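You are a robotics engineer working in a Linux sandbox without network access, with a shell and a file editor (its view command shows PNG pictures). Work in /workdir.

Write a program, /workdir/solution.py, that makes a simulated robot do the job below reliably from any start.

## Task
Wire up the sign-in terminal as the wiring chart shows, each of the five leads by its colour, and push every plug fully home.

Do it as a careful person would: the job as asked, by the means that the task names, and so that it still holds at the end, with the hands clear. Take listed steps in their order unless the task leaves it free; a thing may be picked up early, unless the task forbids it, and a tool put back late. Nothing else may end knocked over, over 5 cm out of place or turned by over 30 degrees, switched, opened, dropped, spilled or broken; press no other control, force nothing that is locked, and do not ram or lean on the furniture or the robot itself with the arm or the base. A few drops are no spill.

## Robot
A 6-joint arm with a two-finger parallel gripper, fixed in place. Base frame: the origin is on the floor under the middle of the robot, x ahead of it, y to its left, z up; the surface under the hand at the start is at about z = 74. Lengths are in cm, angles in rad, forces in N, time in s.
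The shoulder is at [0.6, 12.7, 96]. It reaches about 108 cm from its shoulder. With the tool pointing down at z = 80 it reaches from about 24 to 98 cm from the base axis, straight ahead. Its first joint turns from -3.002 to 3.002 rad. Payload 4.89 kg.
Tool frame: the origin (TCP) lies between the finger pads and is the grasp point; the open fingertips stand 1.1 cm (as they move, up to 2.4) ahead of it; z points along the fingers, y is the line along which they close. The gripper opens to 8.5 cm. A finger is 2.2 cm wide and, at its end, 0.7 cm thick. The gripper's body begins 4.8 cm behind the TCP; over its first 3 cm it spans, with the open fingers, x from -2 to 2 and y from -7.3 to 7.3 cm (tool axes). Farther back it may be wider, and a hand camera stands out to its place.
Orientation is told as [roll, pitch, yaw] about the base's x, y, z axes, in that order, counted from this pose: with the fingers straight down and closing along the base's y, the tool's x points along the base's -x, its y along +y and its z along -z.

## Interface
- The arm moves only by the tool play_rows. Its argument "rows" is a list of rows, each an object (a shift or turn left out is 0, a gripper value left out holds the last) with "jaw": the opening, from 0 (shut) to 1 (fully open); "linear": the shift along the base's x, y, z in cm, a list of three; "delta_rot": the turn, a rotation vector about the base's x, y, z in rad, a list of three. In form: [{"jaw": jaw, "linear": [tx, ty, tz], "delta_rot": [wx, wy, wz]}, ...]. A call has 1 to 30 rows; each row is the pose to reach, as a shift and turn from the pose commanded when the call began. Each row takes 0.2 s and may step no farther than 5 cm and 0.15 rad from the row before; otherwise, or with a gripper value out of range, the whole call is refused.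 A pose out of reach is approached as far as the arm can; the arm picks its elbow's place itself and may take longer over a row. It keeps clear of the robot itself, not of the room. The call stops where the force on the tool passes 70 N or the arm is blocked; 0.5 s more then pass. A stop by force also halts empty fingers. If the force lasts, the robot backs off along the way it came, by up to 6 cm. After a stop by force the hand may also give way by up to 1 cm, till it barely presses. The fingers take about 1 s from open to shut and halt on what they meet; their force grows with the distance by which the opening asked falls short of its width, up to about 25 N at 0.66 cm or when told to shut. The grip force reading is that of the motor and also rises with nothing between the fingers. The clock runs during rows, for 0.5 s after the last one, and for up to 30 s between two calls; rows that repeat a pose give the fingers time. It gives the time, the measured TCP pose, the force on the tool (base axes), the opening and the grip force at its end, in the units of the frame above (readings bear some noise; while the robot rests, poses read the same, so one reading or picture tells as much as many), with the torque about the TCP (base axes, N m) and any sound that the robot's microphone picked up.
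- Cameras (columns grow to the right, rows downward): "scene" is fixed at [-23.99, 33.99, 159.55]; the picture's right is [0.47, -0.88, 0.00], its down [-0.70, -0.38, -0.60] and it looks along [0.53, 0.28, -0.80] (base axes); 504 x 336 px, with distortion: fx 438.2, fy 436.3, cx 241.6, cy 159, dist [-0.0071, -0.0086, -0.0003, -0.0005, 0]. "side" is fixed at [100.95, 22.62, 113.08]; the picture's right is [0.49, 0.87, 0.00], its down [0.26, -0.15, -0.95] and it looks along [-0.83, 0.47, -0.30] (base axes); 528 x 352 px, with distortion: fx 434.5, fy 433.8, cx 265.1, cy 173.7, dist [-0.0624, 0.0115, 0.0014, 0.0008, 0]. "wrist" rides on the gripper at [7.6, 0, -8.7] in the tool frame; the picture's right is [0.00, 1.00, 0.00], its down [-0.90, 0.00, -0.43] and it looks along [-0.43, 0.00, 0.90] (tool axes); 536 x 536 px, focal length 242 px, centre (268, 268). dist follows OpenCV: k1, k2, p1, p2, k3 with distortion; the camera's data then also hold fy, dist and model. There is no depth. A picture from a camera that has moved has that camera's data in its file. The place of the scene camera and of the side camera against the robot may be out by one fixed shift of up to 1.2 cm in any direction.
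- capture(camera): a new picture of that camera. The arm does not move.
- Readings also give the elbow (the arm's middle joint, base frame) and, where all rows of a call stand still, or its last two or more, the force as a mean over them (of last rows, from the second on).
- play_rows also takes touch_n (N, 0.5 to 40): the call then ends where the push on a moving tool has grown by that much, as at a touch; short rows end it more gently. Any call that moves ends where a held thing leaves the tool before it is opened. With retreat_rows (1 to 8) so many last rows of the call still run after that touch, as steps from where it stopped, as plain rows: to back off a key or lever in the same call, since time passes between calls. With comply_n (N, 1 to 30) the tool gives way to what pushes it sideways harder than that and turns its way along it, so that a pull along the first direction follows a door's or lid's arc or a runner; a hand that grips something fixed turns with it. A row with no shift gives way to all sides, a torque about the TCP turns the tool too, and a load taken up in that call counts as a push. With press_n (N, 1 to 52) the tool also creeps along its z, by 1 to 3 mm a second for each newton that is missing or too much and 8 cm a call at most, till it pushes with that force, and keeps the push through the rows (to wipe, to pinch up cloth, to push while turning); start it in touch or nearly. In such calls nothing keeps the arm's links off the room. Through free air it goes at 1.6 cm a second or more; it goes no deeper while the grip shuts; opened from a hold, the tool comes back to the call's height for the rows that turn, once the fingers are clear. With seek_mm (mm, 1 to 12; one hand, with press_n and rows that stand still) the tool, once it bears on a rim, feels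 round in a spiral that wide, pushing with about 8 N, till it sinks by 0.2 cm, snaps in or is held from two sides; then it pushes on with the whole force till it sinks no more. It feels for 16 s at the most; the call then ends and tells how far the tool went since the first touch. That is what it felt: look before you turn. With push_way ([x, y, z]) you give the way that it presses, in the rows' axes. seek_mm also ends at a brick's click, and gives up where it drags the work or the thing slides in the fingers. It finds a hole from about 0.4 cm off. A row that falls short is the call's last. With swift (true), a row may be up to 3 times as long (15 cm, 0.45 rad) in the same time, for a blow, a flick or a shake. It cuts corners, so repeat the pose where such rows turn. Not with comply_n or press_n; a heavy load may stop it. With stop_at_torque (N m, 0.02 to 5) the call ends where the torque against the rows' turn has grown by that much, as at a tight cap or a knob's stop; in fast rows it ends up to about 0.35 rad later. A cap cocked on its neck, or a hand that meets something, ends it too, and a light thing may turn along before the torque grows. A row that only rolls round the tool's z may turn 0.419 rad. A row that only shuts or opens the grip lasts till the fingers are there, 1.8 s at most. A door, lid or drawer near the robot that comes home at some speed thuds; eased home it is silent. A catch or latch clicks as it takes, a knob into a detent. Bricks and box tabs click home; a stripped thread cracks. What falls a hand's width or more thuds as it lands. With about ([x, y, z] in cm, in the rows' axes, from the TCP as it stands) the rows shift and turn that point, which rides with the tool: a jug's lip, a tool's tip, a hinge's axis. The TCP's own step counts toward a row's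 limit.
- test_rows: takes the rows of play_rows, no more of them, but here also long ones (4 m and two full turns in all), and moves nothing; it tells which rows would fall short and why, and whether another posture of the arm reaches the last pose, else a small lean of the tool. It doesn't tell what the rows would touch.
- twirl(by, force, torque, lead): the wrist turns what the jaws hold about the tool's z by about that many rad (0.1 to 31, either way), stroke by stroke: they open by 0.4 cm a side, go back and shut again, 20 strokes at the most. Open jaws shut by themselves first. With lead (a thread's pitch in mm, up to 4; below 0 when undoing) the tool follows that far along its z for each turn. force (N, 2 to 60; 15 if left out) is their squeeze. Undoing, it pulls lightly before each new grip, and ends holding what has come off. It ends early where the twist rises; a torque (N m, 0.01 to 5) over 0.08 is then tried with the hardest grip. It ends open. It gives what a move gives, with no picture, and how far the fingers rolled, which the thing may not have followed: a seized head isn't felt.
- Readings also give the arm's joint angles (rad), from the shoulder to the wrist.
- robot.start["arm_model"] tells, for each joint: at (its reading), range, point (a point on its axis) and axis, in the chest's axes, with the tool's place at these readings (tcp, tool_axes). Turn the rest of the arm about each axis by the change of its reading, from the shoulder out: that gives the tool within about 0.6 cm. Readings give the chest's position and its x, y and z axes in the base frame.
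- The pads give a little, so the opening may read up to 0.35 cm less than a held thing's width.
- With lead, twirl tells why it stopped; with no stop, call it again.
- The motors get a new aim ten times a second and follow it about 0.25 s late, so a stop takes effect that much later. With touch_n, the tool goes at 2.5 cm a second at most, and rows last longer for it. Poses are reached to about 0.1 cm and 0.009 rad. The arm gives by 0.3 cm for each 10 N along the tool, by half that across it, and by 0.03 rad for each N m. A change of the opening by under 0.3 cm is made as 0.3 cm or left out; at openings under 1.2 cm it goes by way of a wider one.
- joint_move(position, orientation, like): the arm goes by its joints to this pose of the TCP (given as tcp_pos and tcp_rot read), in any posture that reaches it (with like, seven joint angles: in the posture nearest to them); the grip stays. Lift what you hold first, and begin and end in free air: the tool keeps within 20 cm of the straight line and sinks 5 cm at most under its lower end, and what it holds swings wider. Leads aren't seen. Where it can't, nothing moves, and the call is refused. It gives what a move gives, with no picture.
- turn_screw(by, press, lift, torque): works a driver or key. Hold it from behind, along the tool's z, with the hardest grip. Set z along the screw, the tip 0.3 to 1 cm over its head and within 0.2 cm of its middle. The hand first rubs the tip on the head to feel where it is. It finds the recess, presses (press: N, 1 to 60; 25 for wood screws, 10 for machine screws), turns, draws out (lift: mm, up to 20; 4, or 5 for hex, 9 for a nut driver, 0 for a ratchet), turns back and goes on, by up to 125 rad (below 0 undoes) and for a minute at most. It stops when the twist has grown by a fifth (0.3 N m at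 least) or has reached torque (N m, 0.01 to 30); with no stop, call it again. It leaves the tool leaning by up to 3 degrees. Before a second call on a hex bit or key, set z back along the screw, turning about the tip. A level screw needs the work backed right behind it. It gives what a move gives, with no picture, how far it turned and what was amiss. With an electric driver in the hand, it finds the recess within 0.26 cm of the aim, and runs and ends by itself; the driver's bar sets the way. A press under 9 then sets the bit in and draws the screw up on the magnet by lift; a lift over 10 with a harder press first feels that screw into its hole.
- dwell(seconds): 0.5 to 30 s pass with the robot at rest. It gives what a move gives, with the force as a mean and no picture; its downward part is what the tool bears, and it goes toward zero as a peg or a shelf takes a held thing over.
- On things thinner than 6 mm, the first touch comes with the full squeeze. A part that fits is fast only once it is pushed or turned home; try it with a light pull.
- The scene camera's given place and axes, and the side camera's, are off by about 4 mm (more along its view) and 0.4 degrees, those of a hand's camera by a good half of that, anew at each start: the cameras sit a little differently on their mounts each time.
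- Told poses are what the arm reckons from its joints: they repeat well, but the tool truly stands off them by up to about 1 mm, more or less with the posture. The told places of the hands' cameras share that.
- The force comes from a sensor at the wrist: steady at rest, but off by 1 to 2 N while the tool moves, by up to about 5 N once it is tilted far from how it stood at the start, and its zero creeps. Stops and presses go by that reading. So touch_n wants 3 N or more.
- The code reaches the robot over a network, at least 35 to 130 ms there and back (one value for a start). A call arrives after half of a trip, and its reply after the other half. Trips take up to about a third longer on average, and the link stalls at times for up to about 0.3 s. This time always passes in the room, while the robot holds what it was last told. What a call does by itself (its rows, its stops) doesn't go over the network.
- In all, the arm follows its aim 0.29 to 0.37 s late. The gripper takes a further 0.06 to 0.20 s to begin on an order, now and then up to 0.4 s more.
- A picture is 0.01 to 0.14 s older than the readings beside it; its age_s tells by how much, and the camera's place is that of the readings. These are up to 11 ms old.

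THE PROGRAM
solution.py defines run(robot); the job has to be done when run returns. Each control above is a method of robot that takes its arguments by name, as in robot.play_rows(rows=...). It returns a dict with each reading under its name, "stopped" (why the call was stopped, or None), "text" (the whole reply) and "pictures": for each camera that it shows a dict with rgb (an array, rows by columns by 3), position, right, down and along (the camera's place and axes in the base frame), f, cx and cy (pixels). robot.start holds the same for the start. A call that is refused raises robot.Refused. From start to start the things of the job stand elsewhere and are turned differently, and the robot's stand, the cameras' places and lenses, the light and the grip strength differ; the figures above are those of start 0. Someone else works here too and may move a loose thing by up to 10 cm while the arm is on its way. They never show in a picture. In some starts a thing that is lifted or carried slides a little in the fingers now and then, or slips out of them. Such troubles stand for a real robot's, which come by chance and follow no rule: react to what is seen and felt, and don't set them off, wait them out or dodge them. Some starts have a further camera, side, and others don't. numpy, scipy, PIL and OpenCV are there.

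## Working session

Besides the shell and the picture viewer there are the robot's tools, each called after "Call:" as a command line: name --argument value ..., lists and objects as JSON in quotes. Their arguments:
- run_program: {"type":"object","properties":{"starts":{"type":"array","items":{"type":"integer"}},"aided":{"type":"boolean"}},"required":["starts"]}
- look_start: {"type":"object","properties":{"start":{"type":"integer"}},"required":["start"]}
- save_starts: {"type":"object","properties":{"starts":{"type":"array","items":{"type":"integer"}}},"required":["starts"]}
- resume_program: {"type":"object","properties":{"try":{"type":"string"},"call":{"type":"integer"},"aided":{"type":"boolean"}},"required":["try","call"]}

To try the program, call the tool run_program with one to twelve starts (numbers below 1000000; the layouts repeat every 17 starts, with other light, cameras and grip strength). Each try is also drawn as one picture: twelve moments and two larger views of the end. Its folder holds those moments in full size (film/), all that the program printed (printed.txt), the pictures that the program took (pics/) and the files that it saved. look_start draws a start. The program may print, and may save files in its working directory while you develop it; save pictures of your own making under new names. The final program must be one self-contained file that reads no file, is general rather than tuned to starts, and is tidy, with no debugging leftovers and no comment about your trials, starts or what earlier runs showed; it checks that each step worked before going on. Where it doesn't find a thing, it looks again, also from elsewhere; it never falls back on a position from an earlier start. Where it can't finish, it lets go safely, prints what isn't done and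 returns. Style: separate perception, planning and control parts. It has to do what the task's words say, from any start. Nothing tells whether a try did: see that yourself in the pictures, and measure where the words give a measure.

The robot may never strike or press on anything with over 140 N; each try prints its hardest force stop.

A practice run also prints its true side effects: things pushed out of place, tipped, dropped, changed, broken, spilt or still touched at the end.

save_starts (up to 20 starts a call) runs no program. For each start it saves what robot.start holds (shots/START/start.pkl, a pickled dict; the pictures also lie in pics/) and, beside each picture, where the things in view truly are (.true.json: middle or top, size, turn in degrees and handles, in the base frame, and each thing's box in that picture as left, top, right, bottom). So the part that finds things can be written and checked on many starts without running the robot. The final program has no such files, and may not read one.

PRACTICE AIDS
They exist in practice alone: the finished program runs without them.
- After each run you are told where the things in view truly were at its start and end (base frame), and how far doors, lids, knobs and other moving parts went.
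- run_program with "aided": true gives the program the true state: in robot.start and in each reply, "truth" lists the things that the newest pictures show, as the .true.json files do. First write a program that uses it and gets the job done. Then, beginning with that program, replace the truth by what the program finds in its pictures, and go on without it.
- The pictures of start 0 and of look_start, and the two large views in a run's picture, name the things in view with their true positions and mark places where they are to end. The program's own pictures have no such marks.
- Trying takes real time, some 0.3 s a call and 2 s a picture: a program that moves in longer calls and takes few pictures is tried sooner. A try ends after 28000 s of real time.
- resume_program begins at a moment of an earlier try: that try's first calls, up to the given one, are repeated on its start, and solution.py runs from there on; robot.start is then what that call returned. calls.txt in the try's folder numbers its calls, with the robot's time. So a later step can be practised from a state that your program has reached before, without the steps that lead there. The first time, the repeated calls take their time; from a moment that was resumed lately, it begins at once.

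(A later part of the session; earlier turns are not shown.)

```bash
cd /workdir && cat src/p5_control.py; cat dev/tail.py; cat dev/brief.sh
```

```text
# ======================================================================================================================
# Control
# ======================================================================================================================

class Push(Enum):
    HOME, ON_RIM, JAMMED, FAILED = range(4)


class Hand:
    """The gripper with its camera. Every move starts from the measured pose, so that errors do not add up."""
    ROWS_PER_CALL = 20
    TRAVEL_HEIGHT = 11.5
    GIVE = 0.018  # cm for each N across the tool
    PUSH_STEP, OVERSHOOT = 0.12, 0.7
    LIGHT_FORCE, HOME_FORCE, JAM_MARGIN = 6.5, 16.0, 13.0

    def __init__(self, robot):
        self.robot, self.reading = robot, robot.start
        self.mount, self.table = np.zeros(6), ROUGH_TABLE_HEIGHT

    @property
    def pose(self):
        return Pose.of(self.reading)

    @property
    def opening(self):
        return self.reading['gripper_width']

    @property
    def holds_something(self):
        return self.opening > 0.05 and self.reading['finger_force'] > 5

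    @property
    def heard_snap(self):
        return any(line.startswith('heard') and 'snap' in line for line in self.reading['text'].splitlines())

    def holds(self, plug):
        return abs(self.opening - plug.width) < 0.1

    def look(self):
        return View(self.robot.capture(camera='wrist')['pictures']['wrist'], self.mount, self.pose, self.opening)

    def move(self, target, step=4.0, turn=0.13, opening=None, **options):
        """Go straight to a pose, by at most `step` and `turn` a row. Tells whether the tool got there."""
        start = self.pose
        swing = length([target.heading - start.heading, target.lean - start.lean, target.roll - start.roll])
        count = int(max(length(target.position - start.position) / step, swing / turn)) + 1
        poses = [start.towards(target, min(number / count, 1)) for number in range(1, count + 2)]
        jaw = {} if opening is None else {'jaw': opening / FULL_OPENING}
        for chunk in np.array_split(poses, len(poses) // self.ROWS_PER_CALL + 1):
            base = self.pose
            rows = [{'linear': (pose.position - base.position).tolist(),
                     'delta_rot': Rotation.from_matrix(pose.axes @ base.axes.T).as_rotvec().tolist(), **jaw}
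                    for pose in chunk]
            self.reading = self.robot.play_rows(rows=rows, **options)
            if self.reading['stopped'] or length(self.pose.position - chunk[-1].position) > 0.7:
                return False
        return abs(self.pose.heading - target.heading) < 0.05

    def shift(self, shift, **options):
        return self.move(self.pose.shifted(shift), **options)

    def travel(self, target, opening=None):
        """Go to a pose by a way that is clear of the boxes and the leads. Tells whether the tool got there."""
        def headroom(pose):
            return max(self.table + self.TRAVEL_HEIGHT - pose.position[2], 0)

        return ((headroom(self.pose) < 1 or self.shift(headroom(self.pose) * UP, step=3))
                and self.move(target.shifted(headroom(target) * UP), opening=opening)
                and (headroom(target) < 0.1 or self.move(target, step=2)))

    def feel_towards(self, target):
        """Go slowly to a pose, or until the tool touches something."""
        self.move(target, step=0.4, touch_n=4)

    def draw_towards(self, target, step=1.0):
        """Go to a pose with a lead in the fingers. Tells whether the tool got there without the lead catching."""
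        return self.move(target, step=step, turn=0.1, touch_n=6)

    def set_opening(self, *openings):
        """Take the fingers through these openings to the last one. Tells whether no force stopped that."""
        rows = [{'jaw': opening / FULL_OPENING} for opening in (*openings, openings[-1], openings[-1])]
        self.reading = self.robot.play_rows(rows=rows)
        return not self.reading['stopped']

    def shut(self):
        """Shut the fingers slowly, so that they do not ride up hard on a cable. Tells whether they hold something."""
        return self.set_opening(*np.arange(self.opening - 0.35, 0.9, -0.35), 0) and self.holds_something

    def hover_over(self, grip):
        return self.travel(grip.pose.shifted(HOVER_HEIGHT * UP), grip.opening)

    def grasp(self, grip):
        """Come down on a grip from above it and shut the fingers. Tells whether they got there and hold something."""
        if not self.move(grip.pose.shifted(1.5 * UP), step=2):
            return False
        self.feel_towards(grip.pose)
        return self.pose.position[2] < grip.pose.position[2] + 0.22 and self.shut()

    def let_go(self, opening=None):
        """Open the fingers a little and draw them back along themselves; on the way they go to `opening`."""
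        self.set_opening(np.clip(self.opening + 0.9, 1.6, FULL_OPENING))
        self.shift(-5 * self.pose.axes[:, 2], step=1.5, opening=opening)

    def put_back(self, grip):
        """Take a lead that has caught on something back to where it was picked, and let go."""
        self.move(grip.pose.shifted((self.pose.position - grip.pose.position) * UP), step=1, turn=0.1)
        self.feel_towards(grip.pose.shifted(0.2 * UP))
        self.let_go()

    def set_down(self):
        """Lower whatever the fingers hold until it touches, and let go."""
        if self.holds_something:
            self.feel_towards(self.pose.shifted((self.table - self.pose.position[2]) * UP))
            self.let_go()

    def nudge(self, shift):
        """Shift the aim a little, also against a load."""
        self.reading = self.robot.play_rows(rows=[{'linear': shift.tolist()}] * 2)

    def push(self, held, seated, rim_force):
        """Push the held plug straight on to its seat in small steps, and ease off again. Tells how that ended.

        A socket gives way as the force grows and ends with a snap; its rim does not give at all."""
        direction = seated.axes[:, 0]
        at_rest, outcome = self.reading['wrist_force'] @ direction, None
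        light_depth, snapped = -np.inf, False
        while outcome is None:
            self.nudge(self.PUSH_STEP * direction)
            depth = (self.pose.to_base(held.front) - seated.front) @ direction
            force = at_rest - self.reading['wrist_force'] @ direction
            tip_outside = depth < -0.72 * held.kind.tip
            snapped = snapped or self.heard_snap
            light_depth = depth if force < self.LIGHT_FORCE else light_depth
            if snapped:
                outcome = Push.HOME if force > self.HOME_FORCE or depth > self.OVERSHOOT else None
            elif depth > self.OVERSHOOT or self.reading['stopped']:
                outcome = Push.FAILED
            elif force > rim_force and depth - light_depth < 0.09 and tip_outside:
                outcome = Push.ON_RIM
            elif force > rim_force + self.JAM_MARGIN:
                outcome = Push.ON_RIM if tip_outside else Push.JAMMED
        self.nudge(-self.GIVE * force * direction)
        return outcome


# ---- dev tail
import pickle as _pickle, time as _time
np.set_printoptions(precision=2, suppress=True, linewidth=200)
def log(*a):
    with open('log.txt', 'a') as f: print(' '.join(map(str, a)).replace('np.float64', '').replace('array', ''), file=f)
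_N = [0]
_TRUTH = [None]
def _look(self):
    r = self.robot.capture(camera='wrist')
    v = View(r['pictures']['wrist'], self.mount, self.pose, self.opening)
    _TRUTH[0] = r.get('truth'); v.number = _N[0]
    shot = dict(v.shot); shot['png'] = cv2.imencode('.png', shot.pop('rgb'))[1]
    p = self.pose
    _pickle.dump(dict(shot=shot, mount=self.mount, tool=(p.position, p.heading, p.lean, p.roll), opening=self.opening, truth=r.get('truth')), open('v%03d.pkl' % _N[0], 'wb'))
    _N[0] += 1
    return v
Hand.look = _look
_move = Hand.move
def _logged_move(self, target, *a, **k):
    ok = _move(self, target, *a, **k)
    if not ok and not ('touch_n' in k and k['touch_n'] < 5):
        log('   move short', _t(), target.position, round(target.heading, 2), 'at', self.pose.position, round(self.pose.heading, 2), (self.reading['stopped'] or '')[:80], [l for l in self.reading['text'].split('\n') if 'reach' in l], self.reading['wrist_force'])
    return ok
Hand.move = _logged_move
class _Spy:
    def __init__(self, robot): self._r = robot
    def __getattr__(self, n): return getattr(self._r, n)
    def play_rows(self, **k):
        r = self._r.play_rows(**k)
        if r['stopped'] and 'limit' in r['stopped']: log('   STOP t%.0f' % r['time_s'], r['stopped'][:80], k['rows'][-1].keys())
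        for l in r['text'].split('\n'):
            if l.startswith('heard') and 'snap' not in l: log('   t%.0f' % r['time_s'], l[:100])
        return r
_hand_init = Hand.__init__
Hand.__init__ = lambda s, robot: _hand_init(s, _Spy(robot))
_KIND = dict(blue=KINDS[0], red=KINDS[0], yellow=KINDS[1], green=KINDS[2], black=KINDS[3])
_JOB = [None]
def _true(p):
    best = None
    for t in _TRUTH[0] or []:
        if t['name'] == p.colour + ' plug':
            h = np.radians(t['yaw'] + 90); c = np.array(t['centre']) + level(h) * (BOOT_LENGTH - _KIND[p.colour].tip) / 2
            if best is None or np.linalg.norm(c - p.centre) < best[0]: best = (np.linalg.norm(c - p.centre), c, h, t)
    if best is None: return ''
    return 'err %s h%.0f tilt %s z%s' % ((p.centre - best[1]) @ p.axes, np.degrees(nearest_turn(p.heading - best[2], 0)), best[3].get('tilt'), best[3]['foot_top_z'])
def _desc(p):
    if p is None: return 'None'
    return '%s %s h%.0f r%.0f roll%.0f s%.2f' % (p.colour, _JOB[0].row.coordinates(p.centre).round(1), np.degrees(p.heading), np.degrees(p.rise), np.degrees(np.arcsin(p.axes[2, 1])), p.support) + ' SIDE' * p.on_side
def _held(h):
    return 'None' if h is None else 'x%.2f z%.2f lean%.1f s%.2f' % (h.centre[0], h.centre[2], np.degrees(np.arctan2(h.axes[2, 0], -h.axes[0, 0])), h.support)
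def _wrap(owner, name, after=None, before=None):
    f = getattr(owner, name) if owner else globals()[name]
    def g(*a, **k):
        if before: before(*a, **k)
        r = f(*a, **k)
        if after: after(r, *a, **k)
        return r
    if owner: setattr(owner, name, g)
    else: globals()[name] = g
def _t(): return 't%.0f v%d' % (_JOB[0].hand.reading['time_s'], _N[0])
_wrap(Scout, '__init__', lambda r, s, *a: _JOB.__setitem__(0, s))
_wrap(None, 'calibrate_mount', lambda r, v: log('mount', None if r is None else list(r.round(4))))
_wrap(None, 'read_wiring', lambda r, *a: log('wiring', r and ' '.join(c for _, c, _ in sorted(r, key=lambda l: TERMINAL_LABELS.index(l[0]))), r and all(TERMINAL_LABELS.index(a) == DEVICE_NAMES.index(b) for a, _, b in r)))
def _st(r, *a):
    log('station', r and (r.row.origin, round(np.degrees(r.row.heading), 2), [(round(float(r.row.coordinates(p.position)[0]), 2), KINDS.index(p.kind), round(float(p.box_height), 1)) for p in r.ports]))
    if r: _pickle.dump((r.row.origin, r.row.heading, [(p.name, p.position, KINDS.index(p.kind), p.box_height, p.colour) for p in r.ports]), open('station.pkl', 'wb'))
_wrap(None, 'find_station', _st)
_wrap(TaskPlanner, 'next_task', lambda r, s, o: log('TASK', _t(), r.port.name, {'DRAW': 'DRAW', 'CONNECT': 'connect', 'MOVE_OVER': 'MOVE'}[r.action.name], _desc(r.plug), 'seen', len(o.plugs), 'of', sum(not p.filled for p in s.station.ports), 'setbacks', len(s.attempts[r.port.colour])))
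_IN = [None]
def _fit(r, lvs, guess, spread, **k):
    if 'reaches' in k: log('  last', ((r.centre - guess.centre) @ guess.axes), 's%.2f' % r.support)
    elif spread is SEATED_SPREAD: log('  inspect', r.colour, r.on_side, (r.centre - guess.centre) @ guess.axes, 's%.2f' % r.support, 'h%.1f' % np.degrees(r.heading - guess.heading), _true(r))
    elif spread is HELD_SPREAD: _IN.append('fit%.2f ' % r.support + _true(r) + ' rise %.0f' % np.degrees(r.rise))
_wrap(None, 'fit_plug', _fit)
_wrap(None, 'fit_lying_plug', lambda r, lvs, g: log('  close', _desc(r), _true(r), 'cov/beside', [int(x) for x in surroundings(lvs, r)]))
_wrap(Hand, 'grasp', lambda r, s, g: log('  grasp', r, 'lean%.2f roll%.2f open%.1f' % (g.pose.lean, g.pose.roll, g.opening), 'dz%.2f' % (s.pose.position - g.pose.position)[2], 'w', s.opening, s.reading['finger_force']))
_wrap(Fitter, 'take', lambda r, *a: log('  pick', _held(r)))
_wrap(None, 'fit_held_plug', lambda r, lv, h, l: log('  held', _t(), _held(r), _IN[-1], 'y%.2f roll%.0f' % (r.centre[1], -np.degrees(np.arcsin(r.axes[2, 1]))), 'w', lv.view.opening))
_wrap(None, 'carries_other_lead', lambda r, *a: r and log('  CARRIES other lead'))
_wrap(Fitter, 'insert', lambda r, s, home, *a: log('  insert', r))
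_P = []
def _nudged(r, h, shift):
    _P.append('%.2f/%.0f%s' % ((h.pose.to_base(_IN[0][0].front) - _IN[0][1].front) @ _JOB[0].row.inward, -np.array(h.reading['wrist_force']) @ _JOB[0].row.inward, '*' if h.heard_snap else ''))
_wrap(Hand, 'nudge', _nudged)
def _pushed(r, h, held, seated, f):
    p = held.in_base(h.pose)
    log('  push', r.name, (p.front - seated.front)[[0, 2]], 'r%.0f' % np.degrees(p.rise), ' '.join(x for x in _P if not x.endswith(('/0', '/-0', '/1', '/-1')))); _P.clear()
_wrap(Hand, 'push', _pushed, lambda h, held, seated, f: _IN.__setitem__(0, (held, seated)))
_wrap(DrawPlanner, 'plan', lambda r, s, spots, end, c, o: log('  drawplan', len(spots), 'end', s.row.coordinates(end).round(1), r and (s.row.coordinates(r[0].pose.position).round(1), round(r[0].pose.heading, 2), s.row.coordinates(r[1].position).round(1), round(r[1].heading, 2))))
_wrap(PosePlanner, 'resting_pose', lambda r, *a: log('  lay_down roll', r.roll))
_wrap(Hand, 'put_back', lambda r, *a: log('  put_back', r))
_wrap(Hand, 'set_down', lambda r, *a: log('  set_down', __import__('traceback').format_exc()))
_wrap(Fitter, 'replug', lambda r, s, p, src, port: log('  reseat', bool(p), src.name, src.filled, port.name, port.filled))
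_wrap(Scout, 'still_lies', lambda r, *a: r or log('  moved away'))
_wrap(None, 'run', lambda r, robot: log('END', _t(), 'cpu%.0f' % _time.process_time(), [p.name for p in _JOB[0].station.open_ports()] if _JOB[0].station else None))
#!/bin/sh
# brief.sh rundir : the log without routine lines
tail -n +4 /workdir/runs/$1/log.txt | grep -vE "^  (last|pick x|insert True|inspect|push HOME|draw_out True)" | grep -vE "^  grasp True.*dz-?0.[01]|^  held.* fit(1.00|0.[89])|^  close.* s(1.00|0.[89]).*\[0, [01]\]" | sed -E 's/ setbacks / sb/; s/cov.beside //; s/ roll-?[0-9]+ / /; s/ open[0-9.]+//; s/[ ]+/ /g; s/\(\(?//g; s/\)\)?//g; s/stopped in row//; s/the force on the tool changed by as much as was asked; the com/TOUCH/' | awk '/drawplan/{d=$0; next} {if(d){print d; d=""} print}' | cut -c1-${2:-170}
```

```bash
cd /workdir && cat src/p1_model.py | sed -n 1,316p
```

```text
# ======================================================================================================================
# Models of the robot and of the equipment
# ======================================================================================================================

UP = np.array([0.0, 0.0, 1.0])
TOOL_DOWN = np.diag([-1.0, 1.0, -1.0])
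CAMERA_IN_TOOL = np.array([7.6, 0.0, -8.7])
FULL_OPENING = 8.5
PAD_HALF_WIDTH = 1.1
PAD_THICKNESS = 0.75
ROUGH_TABLE_HEIGHT = 74.0
REACH = (35.0, 105.0)  # from the base axis, with room to work

TERMINAL_TITLE = 'SIGN-IN TERMINAL'
TERMINAL_LABELS = ('PRINTER', 'READER', 'CHIME', 'NET', 'POWER')
DEVICE_NAMES = ('BADGE PRINTER', 'CARD READER', 'DOOR CHIME', 'NETWORK BOX', 'POWER PACK')
HUES = {'red': (2, 24), 'yellow': (50, 24), 'green': (130, 36), 'blue': (217, 36)}  # middle and play, in degrees
COLOURS = (*HUES, 'black')
TERMINAL_HEIGHT = 6.0
TERMINAL_HALF_WIDTH = 12.5
TITLE_SETBACK = 2.0
BOX_HALF_WIDTH, BOX_DEPTH = 5.4, 12.0
CHART_NEAREST, CHART_HEIGHT = 9.0, 32.0
PORT_HEIGHT = 3.0
LABEL_HEIGHT = 4.9
BODY_LENGTH, BODY_HEIGHT, BODY_ROUNDING = 2.8, 1.2, 0.24
BOOT_LENGTH = 1.0
CABLE_RADIUS = 0.2
CABLE_LENGTH = 40.0


@dataclass(frozen=True)
class Kind:
    """A kind of connector: the size of its socket, the width of the plug's body and the length of its tip."""
    socket: tuple
    is_round: bool
    width: float
    tip: float


KINDS = (Kind((1.3, 0.52), False, 1.7, 0.9), Kind((1.25, 0.87), False, 1.4, 1.3),
         Kind((0.42, 0.42), True, 1.4, 1.4), Kind((0.62, 0.62), True, 1.4, 1.0))


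class JobError(Exception):
    """The job cannot go on."""


def other_colours(colour):
    return [other for other in COLOURS if other != colour]


def length(vector):
    return np.linalg.norm(vector, axis=-1)


def unit(vector):
    return vector / length(vector)[..., None]


def level(heading):
    """The horizontal unit vector at this heading."""
    return np.array([np.cos(heading), np.sin(heading), 0.0])


def nearest_turn(angle, reference):
    """The angle plus the whole turns that bring it nearest to the reference."""
    return reference + (angle - reference + np.pi) % (2 * np.pi) - np.pi


def attitude(heading, rise, roll):
    """Axes whose x points at the heading, raised by `rise`, and that are rolled about that x."""
    return Rotation.from_euler('ZYX', [heading, -rise, roll]).as_matrix()


def cuboid(xs, ys, zs):
    """All points that have one of these coordinates on each axis."""
    return np.array(list(itertools.product(xs, ys, zs)), float)


def block_clearance(blocks, points):
    """The least distance of points from upright blocks, each given by its lowest and its highest corner."""
    return min(np.maximum(low - points, points - high).max(1).min() for low, high in blocks)


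@dataclass(frozen=True)
class Pose:
    """A pose of the tool. The hand camera looks along the heading; with a lean the fingers point that way too."""
    position: np.ndarray
    heading: float
    lean: float = 0.0
    roll: float = 0.0

    @cached_property
    def axes(self):
        return attitude(self.heading, self.lean, self.roll) @ TOOL_DOWN

    def to_base(self, points):
        return self.position + np.asarray(points) @ self.axes.T

    def to_tool(self, points):
        return (np.asarray(points) - self.position) @ self.axes

    @classmethod
    def of(cls, reading):
        """The measured pose. The first and the last joint tell which turn of the heading it is."""
        roll, pitch, yaw = reading['tcp_rot']
        joints = reading['joint angles']
        return cls(np.array(reading['tcp_pos']), nearest_turn(yaw, joints[0] - joints[-1]), -pitch, roll)

    def shifted(self, shift):
        return replace(self, position=self.position + shift)

    def placing(self, in_tool, at):
        """This attitude, moved so that a point of the tool lies at the given place."""
        return replace(self, position=at - self.axes @ in_tool)

    def towards(self, other, share):
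        """The pose at this share of the way to another."""
        return Pose(*(a + (b - a) * share for a, b in zip((self.position, self.heading, self.lean, self.roll),
                                                          (other.position, other.heading, other.lean, other.roll))))


def fingertip(opening):
    """How far the fingertips stand ahead of the TCP at this opening."""
    return np.sqrt(5.75 ** 2 - (opening / 2 - 0.55) ** 2) - 3.28


def gripper_parts(opening):
    """The corners of convex parts that enclose the gripper, in the tool frame."""
    half, tip = opening / 2, fingertip(opening)
    swing = 0.8 * (1 - opening / FULL_OPENING)
    knuckle = (3.06 + 3.15 * np.cos(swing) + 0.38 * np.sin(swing), -8.35 + 3.15 * np.sin(swing))
    finger = [cuboid((-PAD_HALF_WIDTH, PAD_HALF_WIDTH), (half, half + PAD_THICKNESS), (tip - 3.8, tip)),
              cuboid((-0.9, 0.9), (half, half + 1.45), (tip - 3.8, tip - 1.0)),
              np.vstack([cuboid((-1.4, 1.4), (half, half + 1.6), (tip - 3.6,)),
                         cuboid((-1.4, 1.4), (half, half + 3.2), (tip - 4.7, tip - 5.7))]),
              np.vstack([cuboid((-2, 2), (half + 0.1, half + 1.45), (tip - 3.8, tip - 5)),
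                         cuboid((-2, 2), (0.6, 2), (-7.75,))]),
              np.vstack([cuboid((-1.2, 1.2), (half + 1.9, half + 3.2), (tip - 5.1,)),
                         cuboid((-1.2, 1.2), (3, knuckle[0] + 0.7), (knuckle[1] - 0.7, knuckle[1] + 0.3))])]
    return finger + [part * [1, -1, 1] for part in finger] + [cuboid((-3.2, 3.2), (-3.8, 3.8), (-8.5, -6.2))]


@dataclass(frozen=True)
class Row:
    """The line of the box fronts: its middle on the table, and the heading that points into the fronts.

    Row coordinates count from there to the right, inward and up."""
    origin: np.ndarray
    heading: float

    @property
    def inward(self):
        return level(self.heading)

    @property
    def right(self):
        return level(self.heading - np.pi / 2)

    @property
    def table(self):
        return self.origin[2]

    def point(self, right, inward, up):
        return self.origin + right * self.right + inward * self.inward + up * UP

    def place(self, coordinates):
        return self.origin + coordinates @ np.array([self.right, self.inward, UP])

    def coordinates(self, points):
        return (np.asarray(points) - self.origin) @ np.array([self.right, self.inward, UP]).T

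    def distance(self, points):
        """How far the points are in front of the boxes."""
        return (self.origin - points) @ self.inward


@dataclass(frozen=True)
class Plug:
    """A plug: the middle of its body, axes whose x points to its tip, and how well pictures bear that out."""
    colour: str
    kind: Kind
    centre: np.ndarray
    axes: np.ndarray
    support: float = 0.0
    on_side: bool = False

    @property
    def heading(self):
        return np.arctan2(self.axes[1, 0], self.axes[0, 0])

    @property
    def rise(self):
        return np.arcsin(self.axes[2, 0])

    @property
    def width(self):
        return BODY_HEIGHT if self.on_side else self.kind.width

    @property
    def height(self):
        return self.kind.width if self.on_side else BODY_HEIGHT

    @property
    def fits_port(self):
        return self.kind.is_round or not self.on_side

    @property
    def half_size(self):
        return np.array([BODY_LENGTH, self.width, self.height]) / 2

    @property
    def front(self):
        return self.place([BODY_LENGTH / 2, 0, 0])

    @property
    def body(self):
        return self.place(cuboid((-1, 1), (-1, 1), (-1, 1)) * self.half_size)

    @property
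    def ends(self):
        """The corners of two convex parts that enclose the tip and the boot."""
        across, high = np.outer(self.kind.socket, (-0.5, 0.5))[::-1 if self.on_side else 1]
        return [self.place(cuboid(BODY_LENGTH / 2 + np.array([0, self.kind.tip]), across, high)),
                self.place(cuboid(-BODY_LENGTH / 2 - np.array([0, BOOT_LENGTH]), (-0.3, 0.3), (-0.3, 0.3)))]

    def place(self, points):
        """Where points are that are given in the plug's own axes."""
        return self.centre + np.asarray(points) @ self.axes.T

    def turned_over(self):
        """The plug as it would lie on the next face of its body."""
        return replace(self, on_side=not self.on_side, centre=self.place([0, 0, (self.width - self.height) / 2]))

    def pitched(self, angle):
        """The plug with its body lowered by turning it about the middle of its tip."""
        pivot = np.array([(BODY_LENGTH + self.kind.tip) / 2, 0, 0])
        axes = self.axes @ attitude(0, angle, 0)
        return replace(self, centre=self.place(pivot) - axes @ pivot, axes=axes)

    def clearance(self, points):
        """The least distance of the points from the body, the tip and the boot."""
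        ends = np.array([BODY_LENGTH + 2 * self.kind.tip, *self.kind.socket]) / 2
        return block_clearance([(-self.half_size, self.half_size), (-ends, ends)], (points - self.centre) @ self.axes)

    def in_base(self, pose):
        """A plug that is given in the tool frame, with the tool at this pose."""
        return replace(self, centre=pose.to_base(self.centre), axes=pose.axes @ self.axes)

    def in_tool(self, pose):
        """The plug in the frame of the tool at this pose."""
        return replace(self, centre=pose.to_tool(self.centre), axes=pose.axes.T @ self.axes)

    def held_at(self, pose):
        """The plug in the tool frame, as pads that shut at this pose centre it and square it up."""
        sideways = np.array([0.0, 1.0, 0.0])
        forward = unit(self.axes[:, 0] @ pose.axes * (1 - sideways))
        return replace(self, centre=pose.to_tool(self.centre) * (1 - sideways),
                       axes=np.array([forward, sideways, np.cross(forward, sideways)]).T)


@dataclass(eq=False)
class Port:
    """A socket, the height of its box, the colour that the chart gives it and whether it has its plug."""
    name: str
    position: np.ndarray
    kind: Kind
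    box_height: float
    colour: str
    filled: bool = False


@dataclass(frozen=True)
class Station:
    """The row of boxes, with their ports from left to right."""
    row: Row
    ports: list

    def seated(self, port):
        """The port's plug as it stands when it is fully home."""
        return Plug(port.colour, port.kind, port.position - BODY_LENGTH / 2 * self.row.inward,
                    attitude(self.row.heading, 0, 0))

    def open_ports(self, colour=None):
        """The ports that still want a plug, or one of this colour."""
        return [port for port in self.ports if not port.filled and colour in (None, port.colour)]

    def filled_ports(self, colour=None):
        return [port for port in self.ports if port.filled and colour in (None, port.colour)]

    @property
    def wired(self):
        """The colours of the leads that are in at both ends."""
        return [colour for colour in COLOURS if not self.open_ports(colour)]

    @cached_property
    def boxes(self):
        """Blocks in row coordinates that enclose the boxes."""
        rights = self.row.coordinates([port.position for port in self.ports])[:, 0]
        return [np.array([(right - BOX_HALF_WIDTH, 0, 0), (right + BOX_HALF_WIDTH, BOX_DEPTH, port.box_height)])
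                for port, right in zip(self.ports, rights)]

    @property
    def plugs_home(self):
        """Blocks in row coordinates that enclose the plugs in the ports."""
        return [self.row.coordinates(port.position)
                + np.array([(-port.kind.width / 2, -BODY_LENGTH - BOOT_LENGTH, -BODY_HEIGHT / 2),
                            (port.kind.width / 2, 0, BODY_HEIGHT / 2)]) for port in self.filled_ports()]

    def clearance(self, points):
        """The least distance of the points from those blocks and from the room that the chart may take."""
        chart = np.array([(-100, CHART_NEAREST, 0), (100, 100, CHART_HEIGHT)])
        return block_clearance([*self.boxes, *self.plugs_home, chart], self.row.coordinates(points))
```

```bash
cd /workdir && grep -n -A14 "TASK t1813\|TASK t2281\|TASK t876" runs/033_start137/log.txt | cut -c1-200; cd dev; cat t20.py; python t20.py 33 137 100 200
```

```text
87:TASK t876 v105 NET DRAW yellow [ -3.  -21.3   0.8] h153 r1 roll6 s1.00 seen 5 of 5 setbacks 0
88-  drawplan 26 end [ -3.  -21.3   0.8] (([ 11.1, -24.1,   2.5]), (0.52), ([ 27.1, -24.1,   2.5]), (0.65))
89-  drawplan 28 end [ -3.  -21.3   0.8] (([ 11.7, -23.7,   2.5]), (0.52), ([ 27.7, -23.7,   2.5]), (0.63))
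90-  grasp True lean0.00 roll0.00 open1.6 dz0.04 w 0.33 27.0
91-TASK t919 v110 NET DRAW yellow [ 13.2 -22.7   0.6] h131 r1 roll4 s0.81 seen 5 of 5 setbacks 1
92-  drawplan 23 end [ 13.2 -22.7   0.6] (([ 21.9, -28.8,   2.5]), (3.14), ([ 15.9, -25.2,   2.5]), (2.99))
93-  drawplan 16 end [ 13.2 -22.7   0.6] (([ 22.3, -28.8,   2.5]), (3.14), ([ 16.2, -25.2,   2.5]), (3.03))
94-  grasp True lean0.00 roll-0.00 open1.6 dz0.01 w 0.35 27.0
95-TASK t962 v115 NET DRAW yellow [  6.6 -19.7   0.8] h132 r-0 roll-0 s0.78 seen 5 of 5 setbacks 2
96-  drawplan 20 end [  6.6 -19.7   0.8] (([ 17.6, -26.6,   2.5]), (3.14), ([ 24.6, -26.7,   2.5]), (3.36))
97-  drawplan 26 end [  6.6 -19.7   0.8] (([ 19.3, -26.2,   2.5]), (0.35), ([ 28.8, -20.8,   2.5]), (0.83))
98-  grasp True lean0.00 roll0.00 open1.6 dz-0.03 w 0.35 26.7
99-TASK t1004 v120 NET DRAW yellow [ 14.4 -22.    0.6] h162 r-0 roll0 s1.00 seen 5 of 5 setbacks 3
100-  drawplan 20 end [ 14.4 -22.    0.6] (([ 18.6, -23.2,   2.5]), (2.97), ([ 26.4, -31. ,   2.5]), (2.52))
101-  drawplan 10 end [ 14.4 -22.    0.6] (([ 18.2, -23.2,   2.5]), (2.97), ([ 26. , -31. ,   2.5]), (2.53))
--
175:TASK t1813 v200 NETWORK BOX connect yellow [ 26.1 -26.6   0.9] h-13 r1 roll1 s0.93 seen 5 of 5 setbacks 2
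176-  close yellow [ 26.  -26.6   0.7] h-13 r2 roll4 s1.00  cov/beside [0, 0]
177-  last [-0.01  0.   -0.  ] s0.91
178-  grasp True lean0.36 roll0.00 open2.6 dz-0.05 w 1.21 27.1
179-  pick x-0.42 z2.32 lean18.9 s1.00
180-  held t1838 v205 x-0.35 z2.36 lean21.7 s1.00 fit1.00  rise -1 y0.03 roll-0 w 1.21
181-  lay_down roll -0.9
182-TASK t1872 v209 NETWORK BOX DRAW yellow [ 27.8 -24.3   0.9] h-5 r-1 roll1 s1.00 seen 5 of 5 setbacks 3
183-  drawplan 9 end [ 27.8 -24.3   0.9] (([ 22.8, -23.4,   2.5]), (-0.52), ([ 16.1, -25.2,   2.5]), (-0.2))
184-  drawplan 24 end [ 27.8 -24.3   0.9] (([ 22.1, -23. ,   2.5]), (-0.7), ([ 15.4, -24.8,   2.5]), (-0.37))
185-  grasp True lean0.00 roll0.00 open1.6 dz0.01 w 0.29 26.7
186-TASK t1923 v216 NETWORK BOX connect yellow [ 20.2 -27.4   0.8] h-19 r-1 roll-4 s0.96 seen 5 of 5 setbacks 4
187-  close yellow [ 20.3 -27.4   0.6] h-18 r1 roll3 s1.00  cov/beside [0, 0]
188-  last [ 0.02 -0.03 -0.  ] s0.97
189-  grasp True lean0.35 roll0.00 open2.6 dz0.04 w 1.21 25.4
--
222:TASK t2281 v255 NETWORK BOX connect yellow [ 17.7 -31.    0.8] h-32 r-1 roll-5 s1.00 seen 5 of 5 setbacks 0
223-  close yellow [ 17.7 -31.    0.7] h-31 r1 roll4 s1.00  cov/beside [0, 0]
224-  last [-0.   -0.02 -0.  ] s0.89
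225-  grasp True lean0.35 roll0.00 open2.6 dz0.00 w 1.21 27.0
226-  pick x-0.47 z2.40 lean18.8 s1.00
227-  held t2307 v260 x-0.37 z2.43 lean20.1 s1.00 fit1.00  rise 0 y-0.03 roll0 w 1.21
228-  lay_down roll -0.9
229-TASK t2344 v264 NETWORK BOX connect yellow [ 27.1 -22.6   0.8] h8 r1 roll-1 s0.96 seen 5 of 5 setbacks 1
230-  close yellow [ 27.1 -22.6   0.7] h9 r2 roll5 s0.99  cov/beside [0, 0]
231-  last [-0.    0.01 -0.  ] s0.70
232-  grasp True lean0.37 roll0.00 open2.6 dz-0.04 w 1.21 26.7
233-  pick x-0.46 z2.35 lean18.6 s0.99
234-  held t2368 v269 x-0.34 z2.40 lean22.1 s1.00 fit1.00  rise -1 y0.02 roll0 w 1.21
235-  lay_down roll -0.9
236-TASK t2400 v273 NETWORK BOX DRAW yellow [ 27.  -22.7   0.8] h9 r-1 roll1 s0.94 seen 5 of 5 setbacks 2
from lib import *
n,s=int(sys.argv[1]),int(sys.argv[2]); a,b=int(sys.argv[3]),int(sys.argv[4])
d=rundir(n,s); st=station_of(d); row=st.row
ims=[]
def ortho(i):
    sh=Sheet.around(row.point(0,-15,0.3),row.right,-row.inward,100,42,0.16)
    vs=[lv(d,i-2),lv(d,i-1)]
    L=[(v.sample(v.rgb,sh.points),v.sample(v.unhidden,sh.points,cv2.INTER_NEAREST)) for v in vs]
    u=row.coordinates(sh.points)[...,0]
    first=(u>0)&(L[0][1]>0)|(L[1][1]==0)
    return np.where(first[...,None],L[0][0],L[1][0])
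for t in tasks(d):
    if a<=t[0]<=b:
        im=np.ascontiguousarray(ortho(t[0])); cv2.putText(im,f'v{t[0]} {t[1]} {t[2]}',(5,255),0,0.5,(255,0,255),1); ims.append(im)
save('o',grid(ims,2))
```

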